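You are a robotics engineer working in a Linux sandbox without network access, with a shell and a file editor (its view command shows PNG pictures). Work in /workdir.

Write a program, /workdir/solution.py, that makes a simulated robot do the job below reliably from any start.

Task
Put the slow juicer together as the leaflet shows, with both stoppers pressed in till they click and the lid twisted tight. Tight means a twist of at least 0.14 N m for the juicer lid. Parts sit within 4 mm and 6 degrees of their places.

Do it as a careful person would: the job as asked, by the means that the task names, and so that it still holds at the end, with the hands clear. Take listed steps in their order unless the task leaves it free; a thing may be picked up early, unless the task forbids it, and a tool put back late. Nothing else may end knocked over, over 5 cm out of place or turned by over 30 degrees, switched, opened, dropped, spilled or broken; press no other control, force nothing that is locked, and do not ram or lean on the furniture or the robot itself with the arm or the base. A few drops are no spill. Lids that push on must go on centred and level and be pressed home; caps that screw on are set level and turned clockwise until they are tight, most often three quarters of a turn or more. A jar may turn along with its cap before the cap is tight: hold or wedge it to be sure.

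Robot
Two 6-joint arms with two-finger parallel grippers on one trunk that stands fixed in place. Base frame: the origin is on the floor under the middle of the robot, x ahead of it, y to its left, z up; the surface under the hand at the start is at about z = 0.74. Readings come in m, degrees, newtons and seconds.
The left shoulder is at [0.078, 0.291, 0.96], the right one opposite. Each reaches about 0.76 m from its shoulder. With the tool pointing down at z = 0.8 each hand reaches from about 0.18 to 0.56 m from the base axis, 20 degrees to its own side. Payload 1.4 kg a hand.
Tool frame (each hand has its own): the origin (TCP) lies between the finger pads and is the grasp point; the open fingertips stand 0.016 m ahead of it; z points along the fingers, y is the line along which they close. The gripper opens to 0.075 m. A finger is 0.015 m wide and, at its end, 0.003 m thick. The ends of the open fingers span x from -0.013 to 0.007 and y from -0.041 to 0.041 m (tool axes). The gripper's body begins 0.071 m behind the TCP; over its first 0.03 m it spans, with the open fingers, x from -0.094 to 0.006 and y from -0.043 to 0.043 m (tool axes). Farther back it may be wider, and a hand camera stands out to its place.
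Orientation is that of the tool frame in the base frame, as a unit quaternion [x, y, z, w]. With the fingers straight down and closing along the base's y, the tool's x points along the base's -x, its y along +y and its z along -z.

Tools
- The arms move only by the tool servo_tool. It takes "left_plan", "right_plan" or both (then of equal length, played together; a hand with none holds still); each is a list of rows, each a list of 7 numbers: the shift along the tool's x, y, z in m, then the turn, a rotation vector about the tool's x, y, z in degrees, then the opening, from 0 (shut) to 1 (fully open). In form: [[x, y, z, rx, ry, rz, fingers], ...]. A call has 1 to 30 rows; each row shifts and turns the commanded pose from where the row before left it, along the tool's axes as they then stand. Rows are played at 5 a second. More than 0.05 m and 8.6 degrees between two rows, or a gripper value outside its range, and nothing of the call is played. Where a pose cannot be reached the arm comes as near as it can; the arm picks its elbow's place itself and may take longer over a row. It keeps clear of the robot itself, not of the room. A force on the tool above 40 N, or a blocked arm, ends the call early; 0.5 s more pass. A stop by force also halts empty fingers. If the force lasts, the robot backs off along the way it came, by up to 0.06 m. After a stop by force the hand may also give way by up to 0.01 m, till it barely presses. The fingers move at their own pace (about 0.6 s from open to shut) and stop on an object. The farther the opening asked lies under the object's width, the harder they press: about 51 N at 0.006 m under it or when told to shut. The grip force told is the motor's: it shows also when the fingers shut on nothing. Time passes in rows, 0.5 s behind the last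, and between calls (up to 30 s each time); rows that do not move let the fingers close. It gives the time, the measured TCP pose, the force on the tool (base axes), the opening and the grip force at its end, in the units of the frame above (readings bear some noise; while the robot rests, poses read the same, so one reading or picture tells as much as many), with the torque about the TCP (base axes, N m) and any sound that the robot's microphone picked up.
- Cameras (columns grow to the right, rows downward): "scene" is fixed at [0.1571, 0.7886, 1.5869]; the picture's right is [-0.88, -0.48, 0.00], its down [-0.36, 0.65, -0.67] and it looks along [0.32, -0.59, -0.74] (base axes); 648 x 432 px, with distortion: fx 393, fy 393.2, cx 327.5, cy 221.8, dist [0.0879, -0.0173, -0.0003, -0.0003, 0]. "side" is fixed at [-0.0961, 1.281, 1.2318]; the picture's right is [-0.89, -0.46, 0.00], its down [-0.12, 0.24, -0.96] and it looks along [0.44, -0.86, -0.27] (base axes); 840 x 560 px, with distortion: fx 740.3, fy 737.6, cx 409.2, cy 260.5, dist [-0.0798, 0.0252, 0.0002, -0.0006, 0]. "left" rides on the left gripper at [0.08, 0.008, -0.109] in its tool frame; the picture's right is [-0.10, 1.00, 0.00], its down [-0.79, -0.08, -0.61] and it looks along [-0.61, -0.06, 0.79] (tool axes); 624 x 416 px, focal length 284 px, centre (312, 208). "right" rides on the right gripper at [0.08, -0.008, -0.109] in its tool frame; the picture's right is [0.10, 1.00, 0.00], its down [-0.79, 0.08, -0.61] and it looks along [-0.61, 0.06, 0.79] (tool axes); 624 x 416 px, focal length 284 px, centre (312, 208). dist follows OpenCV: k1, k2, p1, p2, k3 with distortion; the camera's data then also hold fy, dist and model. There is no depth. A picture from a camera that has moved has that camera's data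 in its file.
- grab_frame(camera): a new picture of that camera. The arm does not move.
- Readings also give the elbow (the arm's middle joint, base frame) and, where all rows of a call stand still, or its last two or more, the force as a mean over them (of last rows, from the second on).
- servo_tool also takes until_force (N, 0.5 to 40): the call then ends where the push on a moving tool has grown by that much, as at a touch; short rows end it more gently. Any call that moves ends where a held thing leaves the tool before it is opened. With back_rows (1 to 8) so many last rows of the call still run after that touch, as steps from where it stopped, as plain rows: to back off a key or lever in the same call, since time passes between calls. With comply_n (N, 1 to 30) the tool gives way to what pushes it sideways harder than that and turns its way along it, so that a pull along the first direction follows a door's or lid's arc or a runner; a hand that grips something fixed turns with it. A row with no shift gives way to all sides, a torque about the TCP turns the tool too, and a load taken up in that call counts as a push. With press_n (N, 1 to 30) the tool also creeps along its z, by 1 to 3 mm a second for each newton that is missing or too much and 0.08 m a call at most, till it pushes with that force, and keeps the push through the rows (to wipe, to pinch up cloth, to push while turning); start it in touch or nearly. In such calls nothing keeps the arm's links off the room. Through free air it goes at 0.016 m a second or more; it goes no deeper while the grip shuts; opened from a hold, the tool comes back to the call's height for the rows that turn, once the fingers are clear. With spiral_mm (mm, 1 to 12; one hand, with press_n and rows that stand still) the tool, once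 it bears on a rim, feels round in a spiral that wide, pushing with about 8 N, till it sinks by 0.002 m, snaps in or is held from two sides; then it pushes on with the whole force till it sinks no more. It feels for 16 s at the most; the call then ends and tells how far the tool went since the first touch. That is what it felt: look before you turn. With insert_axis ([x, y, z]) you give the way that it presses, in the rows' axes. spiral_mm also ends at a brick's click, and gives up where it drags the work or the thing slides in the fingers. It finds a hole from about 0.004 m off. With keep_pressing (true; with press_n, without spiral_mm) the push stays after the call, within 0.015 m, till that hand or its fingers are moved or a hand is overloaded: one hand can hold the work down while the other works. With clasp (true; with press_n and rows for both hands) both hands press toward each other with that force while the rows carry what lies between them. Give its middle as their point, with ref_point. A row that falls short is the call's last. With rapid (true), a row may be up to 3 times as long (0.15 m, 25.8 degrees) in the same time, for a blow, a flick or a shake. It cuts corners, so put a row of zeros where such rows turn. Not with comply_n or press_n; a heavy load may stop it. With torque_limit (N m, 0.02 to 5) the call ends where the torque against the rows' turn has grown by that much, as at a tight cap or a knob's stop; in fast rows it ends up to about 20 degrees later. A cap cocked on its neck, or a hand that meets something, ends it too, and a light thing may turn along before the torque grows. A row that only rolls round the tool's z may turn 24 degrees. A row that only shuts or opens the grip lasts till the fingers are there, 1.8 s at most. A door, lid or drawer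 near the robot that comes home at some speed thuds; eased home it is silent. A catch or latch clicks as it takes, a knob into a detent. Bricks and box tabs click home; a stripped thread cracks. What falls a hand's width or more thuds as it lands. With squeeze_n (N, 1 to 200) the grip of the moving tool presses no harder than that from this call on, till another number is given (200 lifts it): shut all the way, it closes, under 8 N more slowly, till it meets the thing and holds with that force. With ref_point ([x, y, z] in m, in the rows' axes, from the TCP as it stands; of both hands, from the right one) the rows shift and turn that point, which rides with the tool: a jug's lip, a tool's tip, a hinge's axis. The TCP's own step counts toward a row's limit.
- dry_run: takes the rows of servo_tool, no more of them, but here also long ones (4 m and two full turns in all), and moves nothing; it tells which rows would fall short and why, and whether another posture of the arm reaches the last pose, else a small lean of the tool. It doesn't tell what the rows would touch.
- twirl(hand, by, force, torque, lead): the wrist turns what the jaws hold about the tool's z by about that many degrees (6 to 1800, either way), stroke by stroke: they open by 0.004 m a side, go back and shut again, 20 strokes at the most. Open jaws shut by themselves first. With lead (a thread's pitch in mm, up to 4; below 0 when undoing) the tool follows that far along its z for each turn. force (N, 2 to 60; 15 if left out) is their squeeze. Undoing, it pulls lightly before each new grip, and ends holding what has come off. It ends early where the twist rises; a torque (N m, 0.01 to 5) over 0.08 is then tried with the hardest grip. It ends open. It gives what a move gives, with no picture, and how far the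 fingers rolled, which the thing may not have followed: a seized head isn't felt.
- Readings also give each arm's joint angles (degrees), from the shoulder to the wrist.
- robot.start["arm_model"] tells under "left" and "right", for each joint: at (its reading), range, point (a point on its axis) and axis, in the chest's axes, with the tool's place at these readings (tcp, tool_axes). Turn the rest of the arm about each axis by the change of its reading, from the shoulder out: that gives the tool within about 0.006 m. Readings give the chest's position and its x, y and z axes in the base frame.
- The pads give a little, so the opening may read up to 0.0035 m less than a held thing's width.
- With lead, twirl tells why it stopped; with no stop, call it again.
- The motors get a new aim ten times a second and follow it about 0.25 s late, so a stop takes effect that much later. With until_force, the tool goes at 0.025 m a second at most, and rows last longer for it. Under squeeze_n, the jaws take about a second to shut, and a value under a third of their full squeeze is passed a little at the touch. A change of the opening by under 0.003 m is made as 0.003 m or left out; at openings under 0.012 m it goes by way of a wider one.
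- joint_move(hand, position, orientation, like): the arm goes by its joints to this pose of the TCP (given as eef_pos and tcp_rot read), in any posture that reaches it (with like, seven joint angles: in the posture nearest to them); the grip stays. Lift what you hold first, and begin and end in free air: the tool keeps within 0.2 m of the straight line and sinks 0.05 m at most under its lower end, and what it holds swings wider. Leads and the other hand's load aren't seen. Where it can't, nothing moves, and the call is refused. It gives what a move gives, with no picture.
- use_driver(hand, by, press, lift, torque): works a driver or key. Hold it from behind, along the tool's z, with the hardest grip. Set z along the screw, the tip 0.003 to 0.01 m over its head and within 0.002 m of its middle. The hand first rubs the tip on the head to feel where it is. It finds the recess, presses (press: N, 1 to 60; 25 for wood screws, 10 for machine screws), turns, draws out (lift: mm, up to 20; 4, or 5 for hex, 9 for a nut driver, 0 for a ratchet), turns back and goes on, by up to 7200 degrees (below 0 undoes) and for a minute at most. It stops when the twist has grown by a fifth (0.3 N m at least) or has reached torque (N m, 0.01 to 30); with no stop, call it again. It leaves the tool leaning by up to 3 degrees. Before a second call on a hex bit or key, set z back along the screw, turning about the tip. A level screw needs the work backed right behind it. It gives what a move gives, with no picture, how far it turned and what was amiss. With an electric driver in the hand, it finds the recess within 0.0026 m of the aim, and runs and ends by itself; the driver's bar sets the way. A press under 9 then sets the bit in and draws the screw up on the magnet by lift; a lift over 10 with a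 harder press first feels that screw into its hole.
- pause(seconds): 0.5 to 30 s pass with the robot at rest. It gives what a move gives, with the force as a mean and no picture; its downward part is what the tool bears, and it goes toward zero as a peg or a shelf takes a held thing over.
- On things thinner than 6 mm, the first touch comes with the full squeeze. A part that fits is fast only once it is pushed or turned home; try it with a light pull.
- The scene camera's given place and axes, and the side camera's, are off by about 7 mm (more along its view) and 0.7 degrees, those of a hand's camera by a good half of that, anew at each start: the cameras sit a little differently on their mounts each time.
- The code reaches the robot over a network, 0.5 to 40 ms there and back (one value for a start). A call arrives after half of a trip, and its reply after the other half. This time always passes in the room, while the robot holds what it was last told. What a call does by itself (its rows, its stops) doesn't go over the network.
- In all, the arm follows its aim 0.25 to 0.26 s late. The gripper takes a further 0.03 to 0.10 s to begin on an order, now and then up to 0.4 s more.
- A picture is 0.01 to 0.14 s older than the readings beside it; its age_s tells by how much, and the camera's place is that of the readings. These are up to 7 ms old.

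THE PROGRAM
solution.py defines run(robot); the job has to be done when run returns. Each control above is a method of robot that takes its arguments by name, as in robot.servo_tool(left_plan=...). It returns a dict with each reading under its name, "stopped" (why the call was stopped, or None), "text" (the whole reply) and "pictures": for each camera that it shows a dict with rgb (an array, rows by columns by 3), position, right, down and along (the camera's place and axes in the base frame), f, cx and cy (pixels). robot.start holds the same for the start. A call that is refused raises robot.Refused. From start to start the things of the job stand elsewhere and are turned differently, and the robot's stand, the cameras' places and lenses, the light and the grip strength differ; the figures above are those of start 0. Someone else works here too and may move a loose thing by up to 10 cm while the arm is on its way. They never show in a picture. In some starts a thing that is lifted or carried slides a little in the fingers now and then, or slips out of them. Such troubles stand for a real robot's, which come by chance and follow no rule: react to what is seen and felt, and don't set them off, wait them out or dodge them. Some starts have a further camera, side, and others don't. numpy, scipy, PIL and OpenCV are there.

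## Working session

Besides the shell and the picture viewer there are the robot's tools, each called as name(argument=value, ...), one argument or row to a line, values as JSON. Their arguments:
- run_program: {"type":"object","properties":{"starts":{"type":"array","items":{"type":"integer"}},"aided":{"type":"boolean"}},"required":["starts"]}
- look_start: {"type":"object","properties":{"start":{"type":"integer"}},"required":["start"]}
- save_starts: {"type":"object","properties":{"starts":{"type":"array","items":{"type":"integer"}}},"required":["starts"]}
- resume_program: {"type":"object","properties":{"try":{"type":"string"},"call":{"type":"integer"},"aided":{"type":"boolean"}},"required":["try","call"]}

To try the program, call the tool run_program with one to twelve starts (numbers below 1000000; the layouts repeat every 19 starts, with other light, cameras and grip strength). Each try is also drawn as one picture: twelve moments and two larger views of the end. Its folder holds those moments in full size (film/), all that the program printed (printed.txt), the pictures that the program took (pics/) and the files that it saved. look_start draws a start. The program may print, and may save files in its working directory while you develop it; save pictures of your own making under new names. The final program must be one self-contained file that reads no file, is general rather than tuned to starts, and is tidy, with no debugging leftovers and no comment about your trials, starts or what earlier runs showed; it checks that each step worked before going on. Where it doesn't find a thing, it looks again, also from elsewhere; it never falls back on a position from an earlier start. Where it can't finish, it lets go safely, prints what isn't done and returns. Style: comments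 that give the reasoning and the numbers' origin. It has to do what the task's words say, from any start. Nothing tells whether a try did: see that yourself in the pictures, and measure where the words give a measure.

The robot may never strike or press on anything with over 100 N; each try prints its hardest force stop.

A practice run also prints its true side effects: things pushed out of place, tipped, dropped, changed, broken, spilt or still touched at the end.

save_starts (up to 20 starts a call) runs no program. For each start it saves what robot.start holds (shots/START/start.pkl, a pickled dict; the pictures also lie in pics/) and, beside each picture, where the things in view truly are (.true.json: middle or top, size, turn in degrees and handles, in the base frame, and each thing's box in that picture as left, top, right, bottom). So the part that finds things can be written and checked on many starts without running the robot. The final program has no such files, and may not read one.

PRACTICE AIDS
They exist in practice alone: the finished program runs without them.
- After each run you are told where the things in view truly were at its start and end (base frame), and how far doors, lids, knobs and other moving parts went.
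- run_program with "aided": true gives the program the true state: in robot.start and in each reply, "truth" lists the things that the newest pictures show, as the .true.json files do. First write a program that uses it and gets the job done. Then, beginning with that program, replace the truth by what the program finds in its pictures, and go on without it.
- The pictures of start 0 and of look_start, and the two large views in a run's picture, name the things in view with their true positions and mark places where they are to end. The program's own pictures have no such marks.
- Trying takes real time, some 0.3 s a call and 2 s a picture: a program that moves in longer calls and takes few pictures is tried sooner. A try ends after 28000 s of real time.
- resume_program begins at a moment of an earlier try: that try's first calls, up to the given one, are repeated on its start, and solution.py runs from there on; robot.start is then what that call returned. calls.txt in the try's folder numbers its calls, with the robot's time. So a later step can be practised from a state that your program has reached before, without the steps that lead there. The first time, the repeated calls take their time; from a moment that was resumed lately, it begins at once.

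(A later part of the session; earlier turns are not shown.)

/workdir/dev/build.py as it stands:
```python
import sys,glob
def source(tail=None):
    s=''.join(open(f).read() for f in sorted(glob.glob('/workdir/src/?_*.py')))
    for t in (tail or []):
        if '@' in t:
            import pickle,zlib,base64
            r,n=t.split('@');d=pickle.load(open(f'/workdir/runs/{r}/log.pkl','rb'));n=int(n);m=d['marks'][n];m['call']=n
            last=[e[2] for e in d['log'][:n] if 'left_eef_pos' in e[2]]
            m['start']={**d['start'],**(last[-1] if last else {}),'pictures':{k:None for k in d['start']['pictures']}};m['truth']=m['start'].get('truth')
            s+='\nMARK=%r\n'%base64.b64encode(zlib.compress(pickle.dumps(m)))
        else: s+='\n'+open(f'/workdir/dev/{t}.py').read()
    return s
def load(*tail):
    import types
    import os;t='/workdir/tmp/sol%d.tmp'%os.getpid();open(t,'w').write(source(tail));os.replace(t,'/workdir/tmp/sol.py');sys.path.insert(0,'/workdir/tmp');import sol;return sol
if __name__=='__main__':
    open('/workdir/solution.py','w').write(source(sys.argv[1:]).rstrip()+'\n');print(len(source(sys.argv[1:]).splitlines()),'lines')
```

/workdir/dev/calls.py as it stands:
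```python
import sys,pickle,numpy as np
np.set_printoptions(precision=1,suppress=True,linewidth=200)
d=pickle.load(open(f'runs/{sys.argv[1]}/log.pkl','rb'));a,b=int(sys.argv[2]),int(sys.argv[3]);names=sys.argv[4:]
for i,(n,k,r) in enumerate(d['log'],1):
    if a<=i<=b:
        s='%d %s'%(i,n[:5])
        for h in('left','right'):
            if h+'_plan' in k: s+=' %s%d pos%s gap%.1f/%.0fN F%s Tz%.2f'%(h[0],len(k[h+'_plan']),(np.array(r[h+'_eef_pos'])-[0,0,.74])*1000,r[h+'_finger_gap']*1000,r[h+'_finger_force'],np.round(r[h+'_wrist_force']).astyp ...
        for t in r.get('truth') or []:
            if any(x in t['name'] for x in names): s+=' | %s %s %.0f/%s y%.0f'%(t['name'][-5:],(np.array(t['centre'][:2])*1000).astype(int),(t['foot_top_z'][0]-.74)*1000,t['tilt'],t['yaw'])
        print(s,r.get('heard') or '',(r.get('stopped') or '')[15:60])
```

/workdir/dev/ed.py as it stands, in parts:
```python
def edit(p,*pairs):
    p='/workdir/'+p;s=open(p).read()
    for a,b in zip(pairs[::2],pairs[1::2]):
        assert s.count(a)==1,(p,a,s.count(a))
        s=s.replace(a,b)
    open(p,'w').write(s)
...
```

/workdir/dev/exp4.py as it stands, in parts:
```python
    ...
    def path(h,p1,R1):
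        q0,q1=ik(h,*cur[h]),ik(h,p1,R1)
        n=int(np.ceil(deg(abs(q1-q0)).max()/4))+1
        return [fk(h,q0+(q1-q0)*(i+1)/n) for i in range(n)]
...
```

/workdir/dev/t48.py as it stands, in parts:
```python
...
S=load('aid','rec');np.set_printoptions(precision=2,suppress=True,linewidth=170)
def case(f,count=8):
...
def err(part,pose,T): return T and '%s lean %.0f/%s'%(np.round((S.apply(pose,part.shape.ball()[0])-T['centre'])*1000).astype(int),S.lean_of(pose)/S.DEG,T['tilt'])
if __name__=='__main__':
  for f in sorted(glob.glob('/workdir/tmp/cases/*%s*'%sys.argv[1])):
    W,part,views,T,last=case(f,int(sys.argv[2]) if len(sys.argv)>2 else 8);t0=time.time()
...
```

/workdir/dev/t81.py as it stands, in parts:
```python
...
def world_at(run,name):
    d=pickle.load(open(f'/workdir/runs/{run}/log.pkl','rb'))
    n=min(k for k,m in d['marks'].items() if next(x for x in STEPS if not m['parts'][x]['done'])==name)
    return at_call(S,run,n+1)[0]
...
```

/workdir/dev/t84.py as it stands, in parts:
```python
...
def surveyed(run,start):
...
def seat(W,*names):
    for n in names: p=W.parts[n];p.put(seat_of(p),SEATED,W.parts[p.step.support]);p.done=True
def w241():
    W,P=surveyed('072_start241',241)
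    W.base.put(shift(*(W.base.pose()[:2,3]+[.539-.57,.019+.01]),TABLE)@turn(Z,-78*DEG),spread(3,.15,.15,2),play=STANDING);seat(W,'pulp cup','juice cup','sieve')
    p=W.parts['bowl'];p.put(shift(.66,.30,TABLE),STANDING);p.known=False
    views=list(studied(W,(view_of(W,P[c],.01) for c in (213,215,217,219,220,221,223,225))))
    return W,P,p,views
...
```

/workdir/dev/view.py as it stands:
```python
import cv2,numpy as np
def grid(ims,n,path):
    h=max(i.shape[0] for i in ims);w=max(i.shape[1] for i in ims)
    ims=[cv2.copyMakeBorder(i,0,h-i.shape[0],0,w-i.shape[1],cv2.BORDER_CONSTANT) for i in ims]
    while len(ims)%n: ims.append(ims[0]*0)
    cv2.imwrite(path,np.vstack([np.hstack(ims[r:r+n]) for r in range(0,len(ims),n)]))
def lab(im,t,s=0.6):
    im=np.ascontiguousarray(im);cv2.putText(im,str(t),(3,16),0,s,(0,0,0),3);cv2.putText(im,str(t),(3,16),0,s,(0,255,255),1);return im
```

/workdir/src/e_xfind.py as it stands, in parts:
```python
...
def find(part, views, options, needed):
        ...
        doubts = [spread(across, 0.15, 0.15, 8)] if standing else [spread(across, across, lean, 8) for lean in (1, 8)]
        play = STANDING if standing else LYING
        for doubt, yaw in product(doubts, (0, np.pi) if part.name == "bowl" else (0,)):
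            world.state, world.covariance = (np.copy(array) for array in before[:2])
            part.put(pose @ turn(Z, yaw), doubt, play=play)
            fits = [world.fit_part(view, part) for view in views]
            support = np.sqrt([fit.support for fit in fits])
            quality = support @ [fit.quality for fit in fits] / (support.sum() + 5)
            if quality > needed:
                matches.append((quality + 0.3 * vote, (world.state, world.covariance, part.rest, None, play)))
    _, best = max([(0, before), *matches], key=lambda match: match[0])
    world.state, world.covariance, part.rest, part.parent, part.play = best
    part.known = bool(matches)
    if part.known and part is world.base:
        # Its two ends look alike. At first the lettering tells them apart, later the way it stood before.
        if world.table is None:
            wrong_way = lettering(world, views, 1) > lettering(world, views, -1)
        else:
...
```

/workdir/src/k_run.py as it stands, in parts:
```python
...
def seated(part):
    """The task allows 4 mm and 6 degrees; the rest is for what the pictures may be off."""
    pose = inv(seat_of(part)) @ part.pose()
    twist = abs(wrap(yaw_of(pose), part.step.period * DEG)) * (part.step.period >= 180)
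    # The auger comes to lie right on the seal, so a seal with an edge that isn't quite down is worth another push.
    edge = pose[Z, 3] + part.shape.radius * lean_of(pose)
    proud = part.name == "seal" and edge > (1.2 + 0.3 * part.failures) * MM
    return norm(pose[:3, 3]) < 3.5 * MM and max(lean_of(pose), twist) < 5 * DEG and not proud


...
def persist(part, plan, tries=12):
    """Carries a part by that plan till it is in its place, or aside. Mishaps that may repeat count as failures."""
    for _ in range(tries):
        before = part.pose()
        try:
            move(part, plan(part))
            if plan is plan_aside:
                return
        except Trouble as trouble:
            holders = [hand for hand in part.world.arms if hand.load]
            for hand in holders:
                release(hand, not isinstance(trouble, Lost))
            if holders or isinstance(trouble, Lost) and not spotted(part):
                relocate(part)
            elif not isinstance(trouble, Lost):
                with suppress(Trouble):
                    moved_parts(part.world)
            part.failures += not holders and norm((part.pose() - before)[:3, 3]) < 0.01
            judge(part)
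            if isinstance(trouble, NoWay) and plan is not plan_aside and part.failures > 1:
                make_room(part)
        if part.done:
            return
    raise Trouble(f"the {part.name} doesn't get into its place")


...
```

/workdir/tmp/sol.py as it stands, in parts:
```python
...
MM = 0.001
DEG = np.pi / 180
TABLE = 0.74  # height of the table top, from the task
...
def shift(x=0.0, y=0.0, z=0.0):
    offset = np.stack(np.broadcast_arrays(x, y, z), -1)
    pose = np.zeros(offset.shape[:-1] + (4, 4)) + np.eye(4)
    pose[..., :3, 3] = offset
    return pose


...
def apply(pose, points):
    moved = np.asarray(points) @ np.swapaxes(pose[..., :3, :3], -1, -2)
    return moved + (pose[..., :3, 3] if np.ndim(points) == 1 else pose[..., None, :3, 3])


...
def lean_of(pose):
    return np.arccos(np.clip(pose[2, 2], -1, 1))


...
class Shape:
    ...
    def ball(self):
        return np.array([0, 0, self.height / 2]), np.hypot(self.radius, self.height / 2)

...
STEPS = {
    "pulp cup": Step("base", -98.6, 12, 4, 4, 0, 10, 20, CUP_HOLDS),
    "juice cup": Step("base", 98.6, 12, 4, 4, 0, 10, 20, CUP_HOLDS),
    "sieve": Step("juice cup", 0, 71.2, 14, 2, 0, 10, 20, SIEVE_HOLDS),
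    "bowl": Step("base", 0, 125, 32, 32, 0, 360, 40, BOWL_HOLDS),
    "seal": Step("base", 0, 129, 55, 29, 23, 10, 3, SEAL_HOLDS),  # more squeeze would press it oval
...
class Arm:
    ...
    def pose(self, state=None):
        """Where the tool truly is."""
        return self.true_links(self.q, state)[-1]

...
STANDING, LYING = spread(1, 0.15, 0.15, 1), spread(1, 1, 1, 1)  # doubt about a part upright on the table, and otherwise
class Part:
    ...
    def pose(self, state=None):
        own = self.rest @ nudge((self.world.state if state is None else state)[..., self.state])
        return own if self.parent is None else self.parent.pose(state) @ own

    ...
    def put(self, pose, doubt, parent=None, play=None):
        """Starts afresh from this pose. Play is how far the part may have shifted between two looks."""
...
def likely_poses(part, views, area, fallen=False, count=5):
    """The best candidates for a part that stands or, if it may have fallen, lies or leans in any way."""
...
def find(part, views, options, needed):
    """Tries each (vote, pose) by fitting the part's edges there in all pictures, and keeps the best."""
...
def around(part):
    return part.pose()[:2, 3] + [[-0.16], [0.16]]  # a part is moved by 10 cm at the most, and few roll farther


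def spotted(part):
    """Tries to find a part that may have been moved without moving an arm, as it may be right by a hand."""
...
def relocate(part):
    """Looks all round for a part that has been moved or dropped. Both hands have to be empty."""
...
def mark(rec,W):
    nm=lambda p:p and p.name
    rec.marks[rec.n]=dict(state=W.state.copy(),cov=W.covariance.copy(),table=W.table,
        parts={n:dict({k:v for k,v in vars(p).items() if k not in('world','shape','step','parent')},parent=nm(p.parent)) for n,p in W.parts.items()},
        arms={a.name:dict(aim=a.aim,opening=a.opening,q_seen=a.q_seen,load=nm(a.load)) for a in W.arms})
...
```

```bash
cd /workdir && python3 dev/calls.py 071_start216 226 233 cage; for r in 071_start217 071_start218 069_start212; do n=$(grep -o "moved [0-9]* cage True" runs/$r/trace.txt | awk '{print $2}'); python3 dev/calls.py $r $((n-5)) $n cage; done
```

```text
226 servo l3 pos[548.7 121.  213.9] gap2.9/30N F[1 0 0] Tz0.00 |  cage [556  76] 138/0 y-99  
227 servo l3 pos[548.6 120.5 208. ] gap2.9/30N F[ 1 -1  1] Tz-0.05 |  cage [556  76] 133/0 y-99  
228 servo l3 pos[548.7 120.  203.5] gap2.9/30N F[ 3 -1  4] Tz-0.06 |  cage [556  75] 129/0 y-99  
229 grab_ |  cage [556  75] 129/0 y-99  
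230 servo l3 pos[549.  119.7 203.8] gap2.9/30N F[-3  1 -2] Tz-0.02 |  cage [557  75] 129/0 y-99  
231 servo l1 pos[550.1 119.9 204.7] gap13.9/0N F[-3  2 -1] Tz0.02 |  cage [555  74] 129/0 y-103  
232 servo l5 pos[537.2 118.3 250. ] gap13.9/0N F[-1  2 -2] Tz-0.03 |  cage [555  74] 129/0 y-103  
233 grab_ |  cage [555  74] 129/0 y-103  
354 servo r3 pos[482.3 -18.8 201.8] gap4.5/26N F[-2 -1  1] Tz0.01 |  cage [455  19] 129/0 y116  
355 grab_ |  cage [455  19] 129/0 y116  
356 servo r3 pos[482.9 -19.1 202. ] gap4.5/26N F[1 1 2] Tz-0.01 |  cage [455  19] 129/0 y115  
357 servo r1 pos[482.9 -19.  201.9] gap14.4/0N F[-1  0 -1] Tz-0.02 |  cage [455  19] 129/0 y115  
358 servo r5 pos[472.5 -29.1 248.2] gap14.4/0N F[ 0  0 -1] Tz0.01 |  cage [455  19] 129/0 y115  
359 grab_ |  cage [455  19] 129/0 y115  
290 servo l3 pos[551.9  29.3 201.9] gap4.6/33N F[ 2 -1  5] Tz-0.05 |  cage [551 -17] 129/0 y-99  
291 grab_ |  cage [551 -17] 129/0 y-99  
292 servo l3 pos[552.3  29.  202.3] gap4.2/33N F[-2  2 -2] Tz0.02 |  cage [551 -17] 129/0 y-99  
293 servo l1 pos[553.   28.5 203.1] gap14.4/0N F[-1  1 -2] Tz0.03 |  cage [551 -17] 129/0 y-99  
294 servo l5 pos[536.6  29.3 249.2] gap14.4/0N F[ 4 -2  0] Tz0.00 |  cage [551 -17] 129/0 y-99  
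295 grab_ |  cage [551 -17] 129/0 y-99  
326 servo l3 pos[529.   33.6 205.8] gap3.8/30N F[ 1 -1  4] Tz0.05 |  cage [571  56] 129/0 y-89  
327 grab_ |  cage [571  56] 129/0 y-89  
328 servo l3 pos[529.6  34.3 206.8] gap3.8/30N F[-2  2 -1] Tz0.05 |  cage [571  56] 130/0 y-89  
329 servo l1 pos[530.1  34.  207.4] gap13.9/0N F[-2  0  0] Tz0.02 |  cage [571  56] 129/0 y-89  
330 servo l5 pos[523.3  48.7 254.2] gap13.9/0N F[-2  0 -1] Tz0.00 |  cage [571  56] 129/0 y-89  
331 grab_ |  cage [571  56] 129/0 y-89  
```

```bash
cd /workdir && python3 - <<'E'
import sys;sys.path.insert(0,'dev')
from ed import edit
edit('src/k_run.py','''    return norm(pose[:3, 3]) < 3.5 * MM and max(lean_of(pose), twist) < 5 * DEG and not proud''',
'''    askew = twist > (2.5 + 0.5 * part.failures) * DEG  # tightening the lid turns the cage on by up to 3 degrees
    return norm(pose[:3, 3]) < 3.5 * MM and max(lean_of(pose), twist) < 5 * DEG and not (proud or askew)''',
'''            if holders or isinstance(trouble, Lost) and not spotted(part):''',
'''            doubted = part.failures % 4 == 3  # after so many, the part may not lie the way it seems to
            if holders or doubted or isinstance(trouble, Lost) and not spotted(part):''')
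E
cat > dev/t89.py <<'E'
# pseudo marks for unrecorded runs:  t89.py run start call first_undone
from t84 import *
run,start,n,first=sys.argv[1],int(sys.argv[2]),int(sys.argv[3]),sys.argv[4]
if start==241: W,P,p,views=w241();p.known=True
else:
    W,P=surveyed(run,start);seat(W,*list(STEPS)[:list(STEPS).index(first)]);W.parts[first].put(shift(*eval(sys.argv[5]),TABLE),STANDING)
class R: pass
r=R();r.n=n;r.marks={};mark(r,W)
pickle.dump(dict(start=W.robot.start,log=[],marks=r.marks),open(f'/workdir/runs/{run}/log.pkl','wb'))
E
cat > dev/exp16.py <<'E'
_resumed=resumed
def resumed(W):
    for a in W.arms: a.aim=a.reading;a.opening=a.gap;a.q_seen=a.q
    relocate(next(W.parts[n] for n in STEPS if not W.parts[n].done));_resumed(W)
E
cd dev; export OMP_NUM_THREADS=1 OPENBLAS_NUM_THREADS=1; python3 t89.py 072_start244 244 535 hopper "(.42,-.03)" & python3 t89.py 072_start241 241 212 bowl; wait; cd ..; python3 dev/build.py aid rec trace exp16 072_start244@535
```

```text
base True; hopper True; screen True; pulp cup True; pusher True; auger True; sieve True; lid True; pulp stopper True; juice stopper True; seal True; cage True; bowl True; leaflet True; juice cup True; 2481 lines
```

resume_program(
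  try="072_start244",
  call=535,
  aided=true,
)

```text
start 244: the program ran to its end; ended at 983 s after 155 calls; force stops 0; side effects: none; picture: runs/075_start244/film.png
truly, at the start (base frame, m): juicer base middle [0.583, 0.209, 0.818], turned 116.0 degrees; juice cup middle [0.268, -0.335, 0.783], turned -148.0 degrees; pulp cup middle [0.351, 0.226, 0.783], turned -70.0 degrees; cup sieve middle [0.262, 0.163, 0.752], turned 82.0 degrees; juicer bowl middle [0.623, 0.468, 0.769], turned 154.0 degrees; shaft seal middle [0.294, 0.09, 0.744], turned -56.0 degrees; wiper cage middle [0.326, 0.377, 0.773], turned -5.0 degrees; juicing screen middle [0.311, 0.542, 0.779], turned -179.0 degrees; auger middle [0.37, 0.022, 0.784], turned 108.0 degrees; hopper middle [0.453, -0.31, 0.762], turned -52.0 degrees; pusher middle [0.259, -0.014, 0.788], turned 37.0 degrees; spout stopper middle [0.342, -0.217, 0.75], turned -1.0 degrees; spout stopper middle [0.301, -0.172, 0.75], turned -12.0 degrees; juicer lid middle [0.503, -0.12, 0.792], turned 125.0 degrees
truly, at the end (base frame, m): juicer base middle [0.583, 0.209, 0.818], turned 116.0 degrees; juice cup middle [0.542, 0.297, 0.795], turned -102.0 degrees; pulp cup middle [0.626, 0.121, 0.795], turned -11.0 degrees; cup sieve middle [0.541, 0.298, 0.836], turned 98.0 degrees; juicer bowl middle [0.583, 0.209, 0.894], turned 115.0 degrees; wiper cage middle [0.583, 0.209, 0.902], turned -64.0 degrees; juicing screen middle [0.583, 0.21, 0.908], turned 133.0 degrees; auger middle [0.583, 0.209, 0.921], turned 122.0 degrees; hopper middle [0.583, 0.208, 1.027], turned 85.0 degrees; pusher middle [0.583, 0.208, 1.019], turned 114.0 degrees; spout stopper middle [0.617, 0.136, 0.896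], turned 94.0 degrees; juicer lid middle [0.583, 0.209, 0.967], turned -20.0 degrees
<sought 549 hopper at[424.> <sought 595 hopper at[348.> hop? hop? hop pus
all seated | calls 690 real 291 cpu 80
```

```bash
cd /workdir && grep -v "^    look" runs/075_start244/trace.txt | cut -c1-150 | head -36; python3 dev/build.py aid rec trace exp16 072_start241@212
```

```text
  sought 549 hopper  at[424.  67.  43.] lean180
  relocated 549 hopper  at[424.  67.  43.]
== 549 hopper left tilt135 cost35.6 via [359.1 -45.6]
    held 564 q0.60 n86 j-1 L1  at[423.  65.  83.] err[-2 -1  0] foot39 tilt179 gap50.2
    held 566 q0.85 n67 j-1 L1  at[357. -44.  75.] err[-1  0  0] foot29 tilt88 gap50.2
    held 571 q0.87 n67 j-1 L1  at[359. -45.  52.] err[-1  0  0] foot7 tilt87 gap50.2
    held 575 q0.70 n67 j-1 L1  at[360. -46.  42.] err[-1  0  0] foot-3 tilt87 gap50.2
  descend 575 True aside [0. 0.] F [-2.  1.  2.]
  sought 595 hopper  at[348. -63.  22.] err[-1 -2 -1] foot-30 tilt63 lean63
  relocated 595 hopper  at[348. -63.  22.] err[-1 -2 -1] foot-30 tilt63
  moved 595 hopper False
== 595 hopper right tilt25 cost5.8 via [ 420. -120.]
    held 609 q0.68 n136 j-1 L1  at[347. -64.  61.] err[-1 -2  0] foot10 tilt60 gap2.6
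    held 611 q0.73 n142 j-1 L1  at[ 417. -119.   33.] err[-2 -1  0] foot33 tilt0 gap2.6
    held 616 q0.71 n142 j-1 L1  at[ 419. -120.   11.] err[-2 -1 -1] foot11 tilt0 gap2.6
    held 620 q0.64 n143 j-1 L1  at[ 420. -120.   -1.] err[-2 -1 -1] foot0 tilt0 gap2.6
  descend 620 True aside [0. 0.] F [-1. -1.  2.]
    seen 624 q0.74 n140 j-1 L1  at[ 419. -119.   -0.] err[-3 -1 -1] foot0 tilt0
  moved 624 hopper False
== 624 hopper left tilt45 cost2.5 
    held 638 q0.64 n183 j-1 L1  at[ 417. -118.   38.] err[-3 -1 -1] foot36 tilt2 gap3.5
    held 640 q0.65 n182 j-1 L1  off[ 0.1  2.3 30.6] lean0 err[ 0  0 -2] foot295 tilt1 gap3.5
    held 645 q0.65 n181 j-1 L1  off[-0.9  1.2 21.1] lean0 err[ 0  0 -1] foot286 tilt1 gap3.5
    held 651 q0.66 n179 j-1 L1  off[-0.1 -0.2  0.1] lean1 err[ 0  1 -1] foot265 tilt1 gap3.5
  descend 651 True aside [0. 0.] F [ 2. -1.  2.]
    seen 655 q0.69 n177 j-1 L1  off[-0.1 -0.4 -0.1] lean0 err[ 0  0 -1] foot265 tilt0
  moved 655 hopper True
== 655 pusher left tilt55 cost1.7 
    held 668 q0.72 n136 j-1 L1  at[255. -10.  39.] err[-2  0  0] foot38 tilt0 gap23.0
    held 670 q0.65 n133 j-1 L1  off[-1.6 -0.4 91.2] lean1 err[1 1 0] foot321 tilt2 gap23.0
    held 675 q0.61 n113 j-1 L1  off[-1.3 -0.4 55.7] lean1 err[1 0 0] foot285 tilt2 gap23.0
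    held 686 q0.53 n38 j-1 L1  off[ 1.3 -0.2  0.7] lean0 err[1 0 0] foot231 tilt1 gap23.0
  descend 686 True aside [0. 0.] F [ 2. -1.  3.]
    seen 690 q0.54 n49 j-1 L1  off[ 1.1 -0.1 -0.1] lean0 err[ 1  0 -1] foot231 tilt0
  moved 690 pusher True
2481 lines
```

resume_program(
  try="072_start241",
  call=212,
  aided=true,
)

```text
start 241: the program ran to its end; ended at 851 s after 449 calls; force stops 0; side effects: none; picture: runs/076_start241/film.png
truly, at the start (base frame, m): juicer base middle [0.57, -0.01, 0.818], turned -90.0 degrees; juice cup middle [0.473, -0.426, 0.783], turned -97.0 degrees; pulp cup middle [0.355, 0.111, 0.783], turned -87.0 degrees; cup sieve middle [0.427, -0.126, 0.752], turned -100.0 degrees; juicer bowl middle [0.807, 0.211, 0.769], turned 78.0 degrees; shaft seal middle [0.684, -0.133, 0.744], turned -140.0 degrees; wiper cage middle [0.482, 0.232, 0.773], turned 115.0 degrees; juicing screen middle [0.406, 0.391, 0.779], turned 70.0 degrees; auger middle [0.354, -0.284, 0.784], turned -87.0 degrees; hopper middle [0.63, -0.432, 0.762], turned 108.0 degrees; pusher middle [0.387, -0.418, 0.788], turned -179.0 degrees; spout stopper middle [0.336, -0.122, 0.75], turned -151.0 degrees; spout stopper middle [0.359, 0.018, 0.75], turned 104.0 degrees; juicer lid middle [0.527, -0.26, 0.792], turned -170.0 degrees
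truly, at the end (base frame, m): juicer base middle [0.539, 0.019, 0.818], turned -78.0 degrees; juice cup middle [0.56, -0.076, 0.795], turned -6.0 degrees; pulp cup middle [0.518, 0.115, 0.795], turned -105.0 degrees; cup sieve middle [0.56, -0.077, 0.836], turned -68.0 degrees; juicer bowl middle [0.539, 0.019, 0.894], turned -79.0 degrees; wiper cage middle [0.539, 0.018, 0.902], turned 101.0 degrees; juicing screen middle [0.539, 0.018, 0.908], turned 29.0 degrees; auger middle [0.539, 0.019, 0.922], turned -75.0 degrees; hopper middle [0.54, 0.019, 1.027], turned 152.0 degrees; pusher middle [0.54, 0.02, 1.019], turned -157.0 degrees; spout stopper middle [0.524, 0.097, 0.896], turned -150.0 degrees; spout stopper middle [0.555, -0.06, 0.896], turned 115.0 degrees; juicer lid middle [0.539, 0.019, 0.967], turned 31.0 degrees
<sought 226 bowl at[584.> (cag+) [234 the cage has been moved] bow sea? sea cag scr aug [459 the pulp stopper isn't where it was] (pul+) pulsto juisto lid hop pus
all seated | calls 661 real 796 cpu 103
```

```bash
cd /workdir/dev && cat > t90.py <<'E'
from t48 import *
fs=sorted(glob.glob('/workdir/tmp/cases/*'))[int(sys.argv[1])::2]
for f in fs:
    W,part,views,T,last=case(f,8);t0=time.time()
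    opts=S.likely_poses(part,views,S.around(part),True)
    ok=S.find(part,views,opts,S.SURE)
    print(f[19:-4],ok,err(part,part.pose(),T) if ok else T and (T['centre'],T['tilt']),'%.0fs'%(time.time()-t0),flush=True)
E
export OMP_NUM_THREADS=1 OPENBLAS_NUM_THREADS=1; timeout 570 python3 t90.py 0 > ../tmp/o1.txt 2>&1 & timeout 570 python3 t90.py 1 > ../tmp/o2.txt 2>&1; wait; cat ../tmp/o[12].txt | sort; cat exp15.py exp14.py | head -50
```

```text
034_start11_0087_juicecup True [-1  1  1] lean 0/0 6s
034_start11_0377_juicestopper True [-2  1  0] lean 2/0 8s
034_start14_0207_cage True [-4 -2  0] lean 0/0 14s
034_start14_0274_screen True [-5 -2  0] lean 78/78 6s
034_start14_0376_pulpstopper True [-4 -4 -1] lean 84/90 8s
034_start14_0796_hopper True [-4 -4  0] lean 0/0 8s
034_start14_0858_pusher True [-5 -3  0] lean 85/84 10s
034_start4_0052_pulpcup True [-2  1  0] lean 78/77 8s
034_start4_0230_seal True None 4s
034_start4_0297_cage True [-3  1  0] lean 0/0 13s
034_start4_0368_screen True [-3  2  0] lean 79/78 6s
034_start4_0471_auger True [-2 -1 -1] lean 116/116 8s
034_start4_0893_hopper True [-5 -2  0] lean 0/0 7s
034_start4_0955_pusher True [-3  0 -1] lean 33/34 12s
034_start7_0082_juicecup False ([0.408, -0.397, 0.767], 88) 7s
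034_start7_0380_cage True [1 0 0] lean 0/0 17s
034_start7_0492_screen True [1 1 0] lean 78/78 7s
034_start7_0725_hopper True [ 1 -2  0] lean 0/0 7s
034_start7_0788_pusher True [ 1 -2 -1] lean 83/84 10s
036_start17_0053_pulpcup True [ 3  1 -1] lean 0/0 5s
036_start17_0355_auger False ([0.378, -0.66, 0.029], 78) 8s
036_start17_0446_pulpstopper True [ 1 -1  0] lean 93/90 7s
036_start18_0053_pulpcup True [ 5  5 -1] lean 89/88 8s
036_start18_0111_juicecup True [-2  3 -1] lean 87/88 7s
036_start18_0613_screen True [2 5 0] lean 0/0 5s
036_start18_0677_auger True [2 4 0] lean 79/78 9s
036_start18_0949_pusher False ([0.68, -0.374, 0.022], 84) 9s
036_start2_0053_pulpcup True [-4  1  0] lean 89/88 6s
036_start2_0108_juicecup True [-2  1  0] lean 0/0 7s
036_start2_0172_sieve True [-3  1  1] lean 0/0 6s
036_start2_0464_auger True [-3  0  0] lean 116/116 8s
036_start2_0617_pulpstopper True [-1  0 -4] lean 4/180 8s
036_start2_0719_juicestopper True [-2  0  0] lean 89/90 8s
036_start2_0907_hopper True [-2  0  0] lean 63/63 6s
036_start4_0053_pulpcup True [-1  1 -1] lean 89/88 8s
036_start4_0144_juicecup True [-3  0  0] lean 0/0 6s
036_start4_0203_sieve True [-4  0  1] lean 0/0 5s
036_start4_0399_auger False ([-0.257, -0.6, 0.029], 78) 9s
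036_start4_0488_pulpstopper True [-3  0  0] lean 53/56 9s
036_start4_0701_juicestopper True [-4  0  0] lean 1/0 9s
036_start4_0863_pusher True [-3 -1 -1] lean 84/84 11s
041_start134_0142_pulpcup True [-6  5 -1] lean 0/0 6s
041_start134_0347_seal True [-8  3  0] lean 30/31 4s
041_start136_0196_sieve True [-10   1  -1] lean 54/54 7s
041_start145_0052_pulpcup True [ 3  0 -2] lean 1/0 8s
042_start134_0347_seal True [-8  4  0] lean 21/163 5s
044_start0_0052_pulpcup True [-1 -3 -1] lean 87/88 7s
044_start0_0230_seal False ([0.571, 0.115, 0.873], 180) 4s
044_start0_3799_juicestopper True [ 0 -4  0] lean 5/0 9s
044_start0_3886_lid True [ 0 -4  1] lean 0/0 8s
044_start0_3981_hopper True [ 0 -4 -1] lean 0/0 6s
044_start12_0081_juicecup True [ 5  7 -2] lean 69/69 8s
044_start12_0170_sieve True [2 5 0] lean 29/29 7s
044_start12_0258_bowl False None 22s
044_start5_0052_pulpcup True [-7 -2 -1] lean 88/88 8s
044_start5_0190_sieve False ([0.539, 0.082, 0.885], 0) 7s
044_start5_0278_bowl True [-7  0  0] lean 0/0 17s
044_start5_0374_seal True [-9 -1  0] lean 2/0 4s
044_start5_0475_cage False None 13s
044_start5_0837_lid False ([0.235, -0.135, 0.781], 114) 6s
044_start8_0093_juicecup False ([0.4, -0.614, 0.767], 88) 8s
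057_start173_0400_cage True [-5 -1  3] lean 1/180 18s
057_start174_0441_juicestopper True [-10   0   0] lean 92/90 8s
058_start173_0400_cage True [-4 -1  0] lean 9/9 22s
# experiment: let parts fall once at a random row of their way, to practise finding and picking them up again
_play=Hand.play;FELL=set();ODDS={'seal':1,'bowl':.8,'lid':.8}
def play(h,aims,**o):
    aims=list(aims);part=h.load
    if part and not o and part.name not in FELL and len(aims)>6 and norm((aims[-1]-aims[0])[:2,3])>.05:
        rng=np.random.default_rng(int(abs(REC.start['left_eef_pos'][0])*1e5)+sum(map(ord,part.name)));FELL.add(part.name)
        if rng.uniform()<ODDS.get(part.name,.35):
            k=rng.integers(1,len(aims)-2);op=min(h.gap+.014,FULL_GAP)
            A=np.array([h.aim,*aims[:k+2]]);st=step_between(A[:-1],A[1:])/[1,1,1,DEG,DEG,DEG]
            r=REC.servo_tool(**{h.name+'_plan':[[*s,(i>=k)*op/FULL_GAP] for i,s in enumerate(st.tolist())]})
            for a in h.world.arms: a.read(r)
            h.aim=h.reading;h.opening=op;say('  !!',REC.n,'exp','Dropped','FELL',part.name,'%d/%d'%(k,len(aims)))
            e=Dropped('');e.told=1;raise e
    return _play(h,aims,**o)
Hand.play=play
_persist=persist
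def persist(part,plan,*a):
    try: _persist(part,plan,*a)
    except Trouble as e:
        say('  !!',REC.n,'exp','x','GAVE UP',part.name)
        if part.name not in('sieve','pulp cup','pulp stopper','juice stopper','pusher','auger','cage','screen','seal'): raise
        if not part.known: part.put(shift(2,0,TABLE),STANDING)
# experiment: let parts fall over once, also next to the base, to practise picking them up again
_bring=bring;FELL=set()
def bring(part,carry):
    h=carry.hand;rng=np.random.default_rng(int(abs(REC.start['left_eef_pos'][0])*1e5)+sum(map(ord,part.name)))
    p={'pulp cup':.9,'juice cup':.9,'auger':1,'pulp stopper':.7,'juice stopper':.7,'pusher':.6,'hopper':.5,'sieve':.5}.get(part.name,0)
    if part.name in FELL or rng.uniform()>p: return _bring(part,carry)
    FELL.add(part.name);h.back_off(.04,raised);mid=apply(part.pose(),part.shape.ball()[0]);way=unit((part.world.base.pose()[:3,3]-mid)*[1,1,0])
    for k,a in enumerate(rng.uniform(0,2*np.pi,150)):
        T=shift(*way*rng.uniform(0,.07))@shift(*mid)@turn(Z,a)@turn(X,(85-k/4)*DEG)@turn(Z,-a)@shift(*-mid)@h.pose()
        q,room=h.joints_for(between(h.pose(),T,np.linspace(0,1,10)))
        if room.min()>0 and h.clearance(q,h.gap+.02,load=h.carried()).min()>.008:
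            h.slide(T);before=part.pose();h.fingers(min(h.gap+.025,FULL_GAP));h.play([h.aim]*4);t=true_of(REC,part)
            say('  !!',REC.n,'exp','x','FELL',part.name,t and t['tilt']);part.put(shift(*before[:3,3]),IN_HAND,h)
            raise Dropped('')
    return _bring(part,carry)
_persist=persist
def persist(part,plan):
    try: _persist(part,plan)
    except Trouble as e:
        say('  !!',REC.n,'exp','x','GAVE UP',part.name)
        if part.name not in('sieve','pulp cup','pulp stopper','juice stopper','pusher','auger','cage','screen'): raise
        if not part.known: part.put(shift(2,0,TABLE),STANDING)
```

```bash
cd /workdir && python3 - <<'E'
import sys;sys.path.insert(0,'dev')
from ed import edit
edit('src/e_xfind.py','''            if quality > needed:
''','''            sunk = TABLE - apply(part.pose(), part.shape.skin)[:, Z].min()
            quality -= 0.03 * max(sunk / MM - 2, 0)  # true fits lie 2 mm under the table top at the most
            if quality > needed:
''')
E
cd dev; cat > t91.py <<'E'
from t48 import *
fs=sorted(glob.glob('/workdir/tmp/cases/*'))[int(sys.argv[1])::2]
for f in fs:
    W,part,views,T,last=case(f,12);t0=time.time()
    if T and T['centre'][2]<.5: continue
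    opts=S.likely_poses(part,views,S.around(part),True)
    ok=S.find(part,views,opts,S.SURE)
    e=(S.apply(part.pose(),part.shape.ball()[0])-T['centre'])*1000 if T else np.zeros(3);sunk=(S.TABLE-S.apply(part.pose(),part.shape.skin)[:,2].min())*1000
    if not ok or sunk>1.5 or T and abs(S.lean_of(part.pose())/S.DEG-T['tilt'])>4:
        print(f[19:-4],ok,err(part,part.pose(),T) if ok else T and (T['centre'],T['tilt']),'sunk %.1f'%sunk,flush=True)
E
export OMP_NUM_THREADS=1 OPENBLAS_NUM_THREADS=1; timeout 570 python3 t91.py 0 > ../tmp/o1.txt 2>&1 & timeout 570 python3 t91.py 1 > ../tmp/o2.txt 2>&1; wait; cat ../tmp/o[12].txt | sort; grep -l "SEARCH_ORDER" *.py
```

```text
034_start14_0376_pulpstopper True [-4 -4 -1] lean 84/90 sunk 0.4
034_start4_0471_auger True [-3 -1  0] lean 116/116 sunk 1.5
034_start4_0955_pusher False ([0.287, -0.02, 0.788], 34) sunk -0.2
034_start7_0082_juicecup False ([0.408, -0.397, 0.767], 88) sunk -0.0
042_start134_0347_seal True [-8  4  0] lean 20/163 sunk -11.4
044_start0_0230_seal False ([0.571, 0.115, 0.873], 180) sunk -218.2
044_start0_3799_juicestopper True [ 0 -4  0] lean 5/0 sunk -11.4
044_start12_0081_juicecup True [ 5  7 -2] lean 69/69 sunk 1.9
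044_start12_0258_bowl False None sunk -240.6
044_start5_0190_sieve False ([0.539, 0.082, 0.885], 0) sunk -228.8
044_start5_0475_cage False None sunk -274.0
044_start5_0837_lid False ([0.236, -0.134, 0.781], 114) sunk -333.3
044_start8_0093_juicecup False ([0.4, -0.614, 0.767], 88) sunk -194.7
057_start173_0400_cage True [-5 -1  3] lean 1/180 sunk -1.9
t15.py
t84.py
```

```bash
cd /workdir/dev; export OMP_NUM_THREADS=1 OPENBLAS_NUM_THREADS=1; (python3 t48.py 034_start4_0955 8; python3 t48.py 034_start4_0955 12 -v | cut -c1-200) > ../tmp/o1.txt & (python3 t48.py 044_start5_0837 12 -v | cut -c1-200) > ../tmp/o2.txt; wait; cat ../tmp/o[12].txt; python3 - <<'E'
from t48 import *
from view import grid
W,p,views,T,last=case(glob.glob('/workdir/tmp/cases/044_start5_0837*')[0],12);print(last[:3,3],T)
grid([cv2.resize(v.rgb[::-1,::-1,::-1] if v.arm else v.rgb[:,:,::-1],(468,312)) for v in views],4,'/workdir/tmp/a.png')
E
```

```text
034_start4_0955_pusher True [-3  0 -1] lean 33/34 Q0.00 18 opts 6+6 s
    0.91 [ 38   7 -20] lean 114/34 -> [ 38   9 -22] lean 115/34 Q0.00 0.01/63 0.13/70 0.26/43 0.07/63 0.22/40 0.12/32 0.02/75 0.37/53 0.21/40 0.08/34 0.03/54 0.10/71
    0.90 [ 33   0 -19] lean 115/34 -> [ 33   0 -19] lean 115/34 Q0.00 0.19/75 0.16/67 0.17/53 0.16/43 0.19/38 0.20/27 0.17/73 0.17/60 0.20/38 0.19/28 0.30/48 0.18/54
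    0.89 [ 23   3 -27] lean 101/34 -> [ 23   3 -27] lean 101/34 Q0.00 0.18/60 0.18/57 0.16/60 0.09/41 0.19/40 0.12/52 0.09/66 0.12/66 0.21/39 0.09/51 0.08/49 0.07/34
    0.55 [  8  10 -26] lean 90/34 -> [  2  14 -23] lean 86/34 Q0.00 0.16/53 0.13/73 0.27/50 0.13/39 0.37/37 0.13/24 0.12/71 0.20/67 0.39/37 0.14/24 0.10/55 0.22/39
    0.54 [  8  14 -27] lean 84/34 -> [  1  14 -24] lean 84/34 Q0.00 0.16/53 0.13/73 0.24/50 0.16/38 0.40/36 0.13/24 0.12/69 0.19/67 0.40/36 0.13/24 0.11/55 0.23/38
    0.52 [  8   5 -25] lean 106/34 -> [  8   5 -25] lean 106/34 Q0.00 0.18/70 0.17/58 0.27/64 0.08/56 0.31/37 0.19/27 0.13/72 0.21/72 0.31/37 0.20/27 0.11/53 0.18/42
    0.52 [ 60  -8 -25] lean 106/34 -> [ 60  -8 -25] lean 106/34 Q0.00 0.12/61 0.08/45 0.26/44 0.18/40 0.28/34 0.22/45 0.15/76 0.32/38 0.28/34 0.22/42 0.19/50 0.07/46
    0.49 [ 52  25 -27] lean 84/34 -> [ 52  25 -27] lean 84/34 Q0.00 0.20/51 0.25/66 0.25/34 0.13/46 0.22/33 0.23/30 0.16/76 0.08/23 0.27/33 0.23/32 0.20/56 0.27/67
    0.34 [ 2 15  0] lean 0/34 -> [-1  4  0] lean 0/34 Q0.00 0.08/73 0.10/74 0.24/77 0.07/63 0.45/40 0.00/0 0.08/87 0.37/88 0.45/40 0.00/0 0.06/67 0.05/21
    0.34 [ 2 15  5] lean 0/34 -> [-1  4  1] lean 0/34 Q0.00 0.10/76 0.09/74 0.24/79 0.08/67 0.45/40 0.00/0 0.09/90 0.37/87 0.45/40 0.00/0 0.06/69 0.06/24
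    0.34 [62 10  0] lean 0/34 -> [62 10  0] lean 0/34 Q0.00 0.08/77 0.08/64 0.11/56 0.09/53 0.29/41 0.16/42 0.06/67 0.21/35 0.30/41 0.15/45 0.13/55 0.05/56
    0.34 [62 10  5] lean 0/34 -> [69 18  2] lean 9/34 Q0.00 0.08/73 0.04/63 0.15/37 0.14/54 0.32/32 0.13/41 0.08/71 0.00/22 0.32/32 0.12/46 0.07/47 0.04/66
    0.30 [30 43  0] lean 0/34 -> [30 43  0] lean 0/34 Q0.00 0.07/57 0.16/78 0.21/64 0.07/59 0.30/40 0.00/0 0.13/87 0.15/59 0.30/40 0.00/0 0.11/69 0.14/54
    0.30 [30 43  5] lean 0/34 -> [30 43  5] lean 0/34 Q0.00 0.17/72 0.16/70 0.23/66 0.12/60 0.32/41 0.00/0 0.17/91 0.16/82 0.33/41 0.00/0 0.19/69 0.16/60
    0.29 [-80 -80   0] lean 0/34 -> [29 42  5] lean 0/34 Q0.00 0.02/57 0.08/75 0.21/59 0.05/62 0.20/40 0.00/0 0.06/90 0.05/56 0.20/40 0.00/0 0.10/68 0.07/57
    0.28 [ -80 -100    0] lean 0/34 -> [29 42  5] lean 0/34 Q0.00 0.02/57 0.08/75 0.21/59 0.05/62 0.20/40 0.00/0 0.06/90 0.05/56 0.20/40 0.00/0 0.10/68 0.07/57
034_start4_0955_pusher False [29 42  5] lean 0/34 Q0.00 16 opts 7+19 s
    0.31 [325 323   0] lean 114/114 -> [325 323   0] lean 114/114 Q0.00 0.00/0 0.00/0 0.00/0 0.00/0 0.08/68 0.00/0 0.00/0 0.00/0 0.07/76 0.00/0 0.00/0 0.30/22
    0.29 [339 243   0] lean 114/114 -> [339 243   0] lean 114/114 Q0.00 0.00/0 0.00/0 0.00/0 0.00/0 0.19/49 0.00/0 0.00/0 0.00/0 0.17/50 0.00/0 0.00/0 0.00/0
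    0.28 [140 105   0] lean 114/114 -> [339 243   0] lean 114/114 Q0.00 0.00/0 0.00/0 0.00/0 0.00/0 0.07/61 0.00/0 0.00/0 0.00/0 0.07/61 0.00/0 0.00/0 0.00/0
    0.25 [128 148   0] lean 114/114 -> [120 139  15] lean 101/114 Q0.00 0.00/0 0.00/0 0.00/0 0.00/0 0.32/45 0.34/49 0.09/222 0.07/179 0.33/45 0.34/49 0.07/145 0.08/175
    0.25 [351 364   0] lean 114/114 -> [128 148   0] lean 114/114 Q0.00 0.00/0 0.00/0 0.00/0 0.00/0 0.17/52 0.16/50 0.10/175 0.08/170 0.18/54 0.16/50 0.05/166 0.08/123
    0.10 [348  89  11] lean 0/114 -> [348  75  12] lean 0/114 Q0.00 0.14/79 0.00/0 0.00/0 0.40/15 0.08/131 0.08/176 0.14/181 0.03/62 0.09/131 0.08/176 0.16/137 0.10/160
    0.10 [348  89  16] lean 0/114 -> [348  89  16] lean 0/114 Q0.00 0.16/72 0.00/0 0.00/0 0.26/20 0.14/123 0.14/148 0.16/143 0.04/52 0.14/124 0.15/147 0.18/111 0.11/162
044_start5_0837_lid False [348  89  17] lean 0/114 Q0.00 7 opts 3+10 s
[0.47 0.11 1.07] {'name': 'juicer lid', 'centre': [0.236, -0.134, 0.781], 'size': [0.117, 0.117, 0.105], 'yaw': 131.0, 'tilt': 114, 'foot_top_z': [0.684, 0.877]}
```

View /workdir/tmp/a.png

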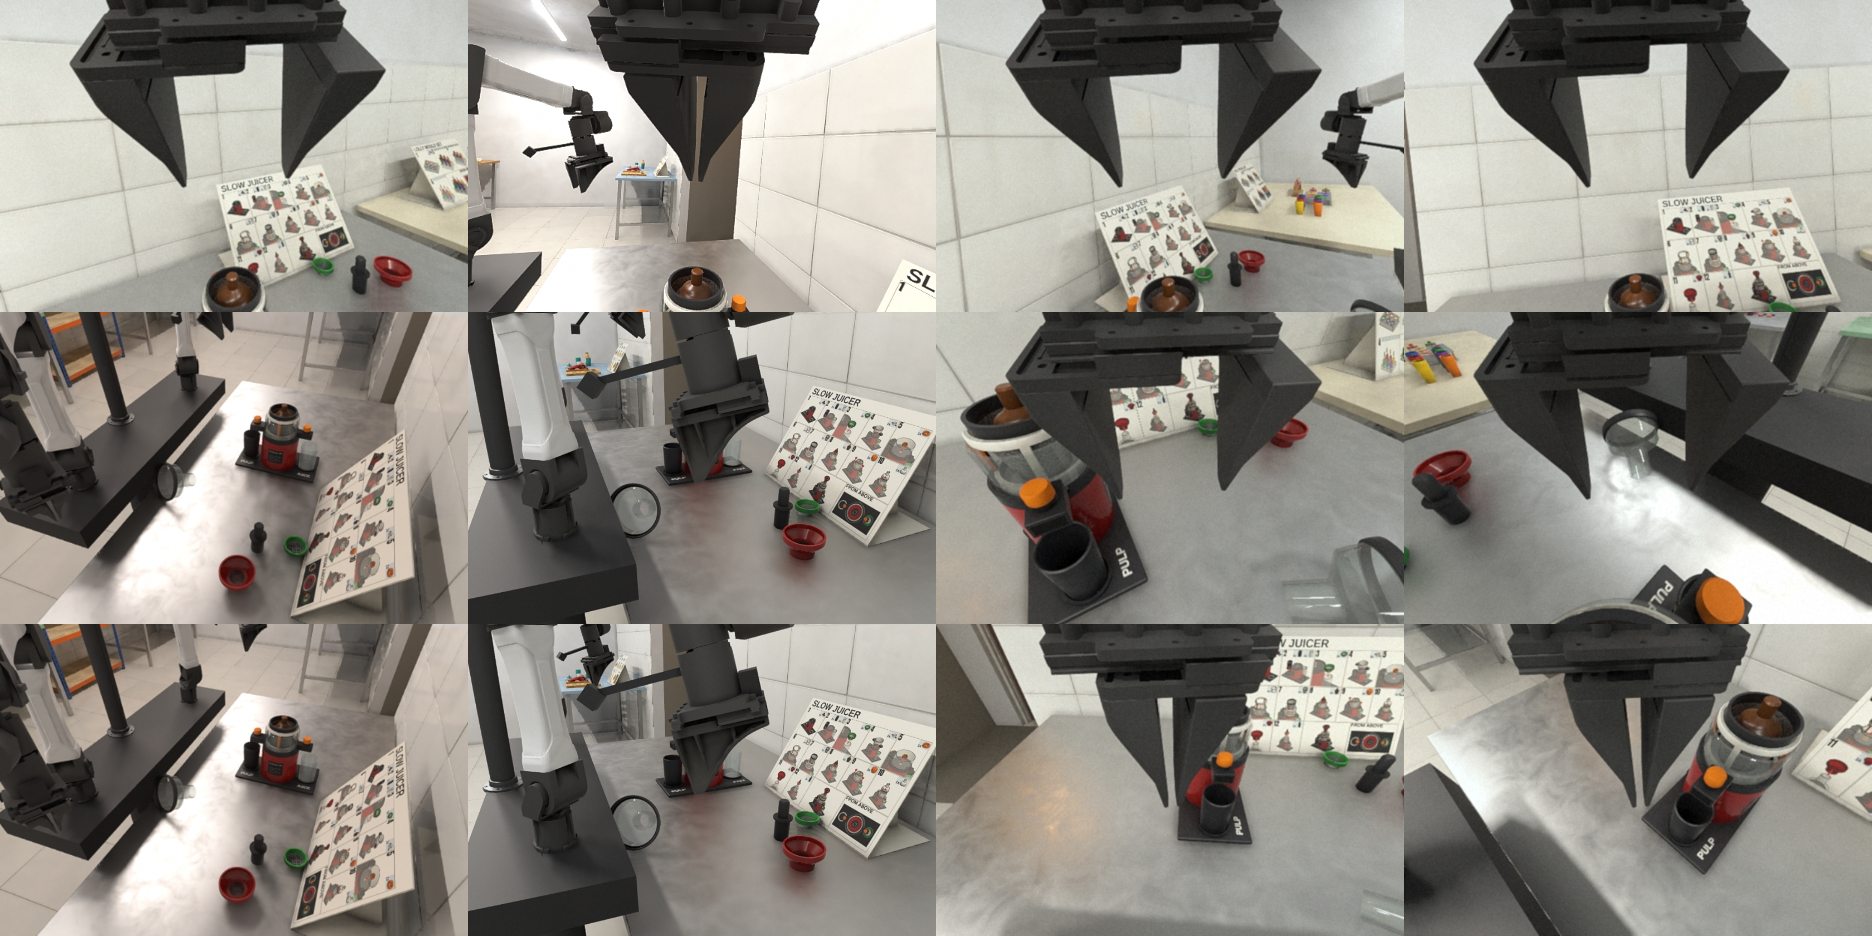

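```bash
cd /workdir && sed -e "s/ODDS={[^}]*}/ODDS={'seal':.3,'bowl':.6,'lid':.4,'hopper':.9,'screen':.5,'sieve':.4,'cage':.3}/" -e "s/ODDS.get(part.name,.35)/ODDS.get(part.name,.15)/" dev/exp15.py > dev/exp17.py && cat >> dev/exp17.py <<'E'
_move=move;ASKEW=[]
def move(part,carry):
    if part.name=='cage' and carry.spot is None and not ASKEW: carry=carry._replace(yaw=carry.yaw-4.5*DEG)
    _move(part,carry)
    if part.name=='cage' and carry.spot is None: ASKEW.append(1)
E
python3 dev/build.py aid rec trace exp17
```

```text
2504 lines
```

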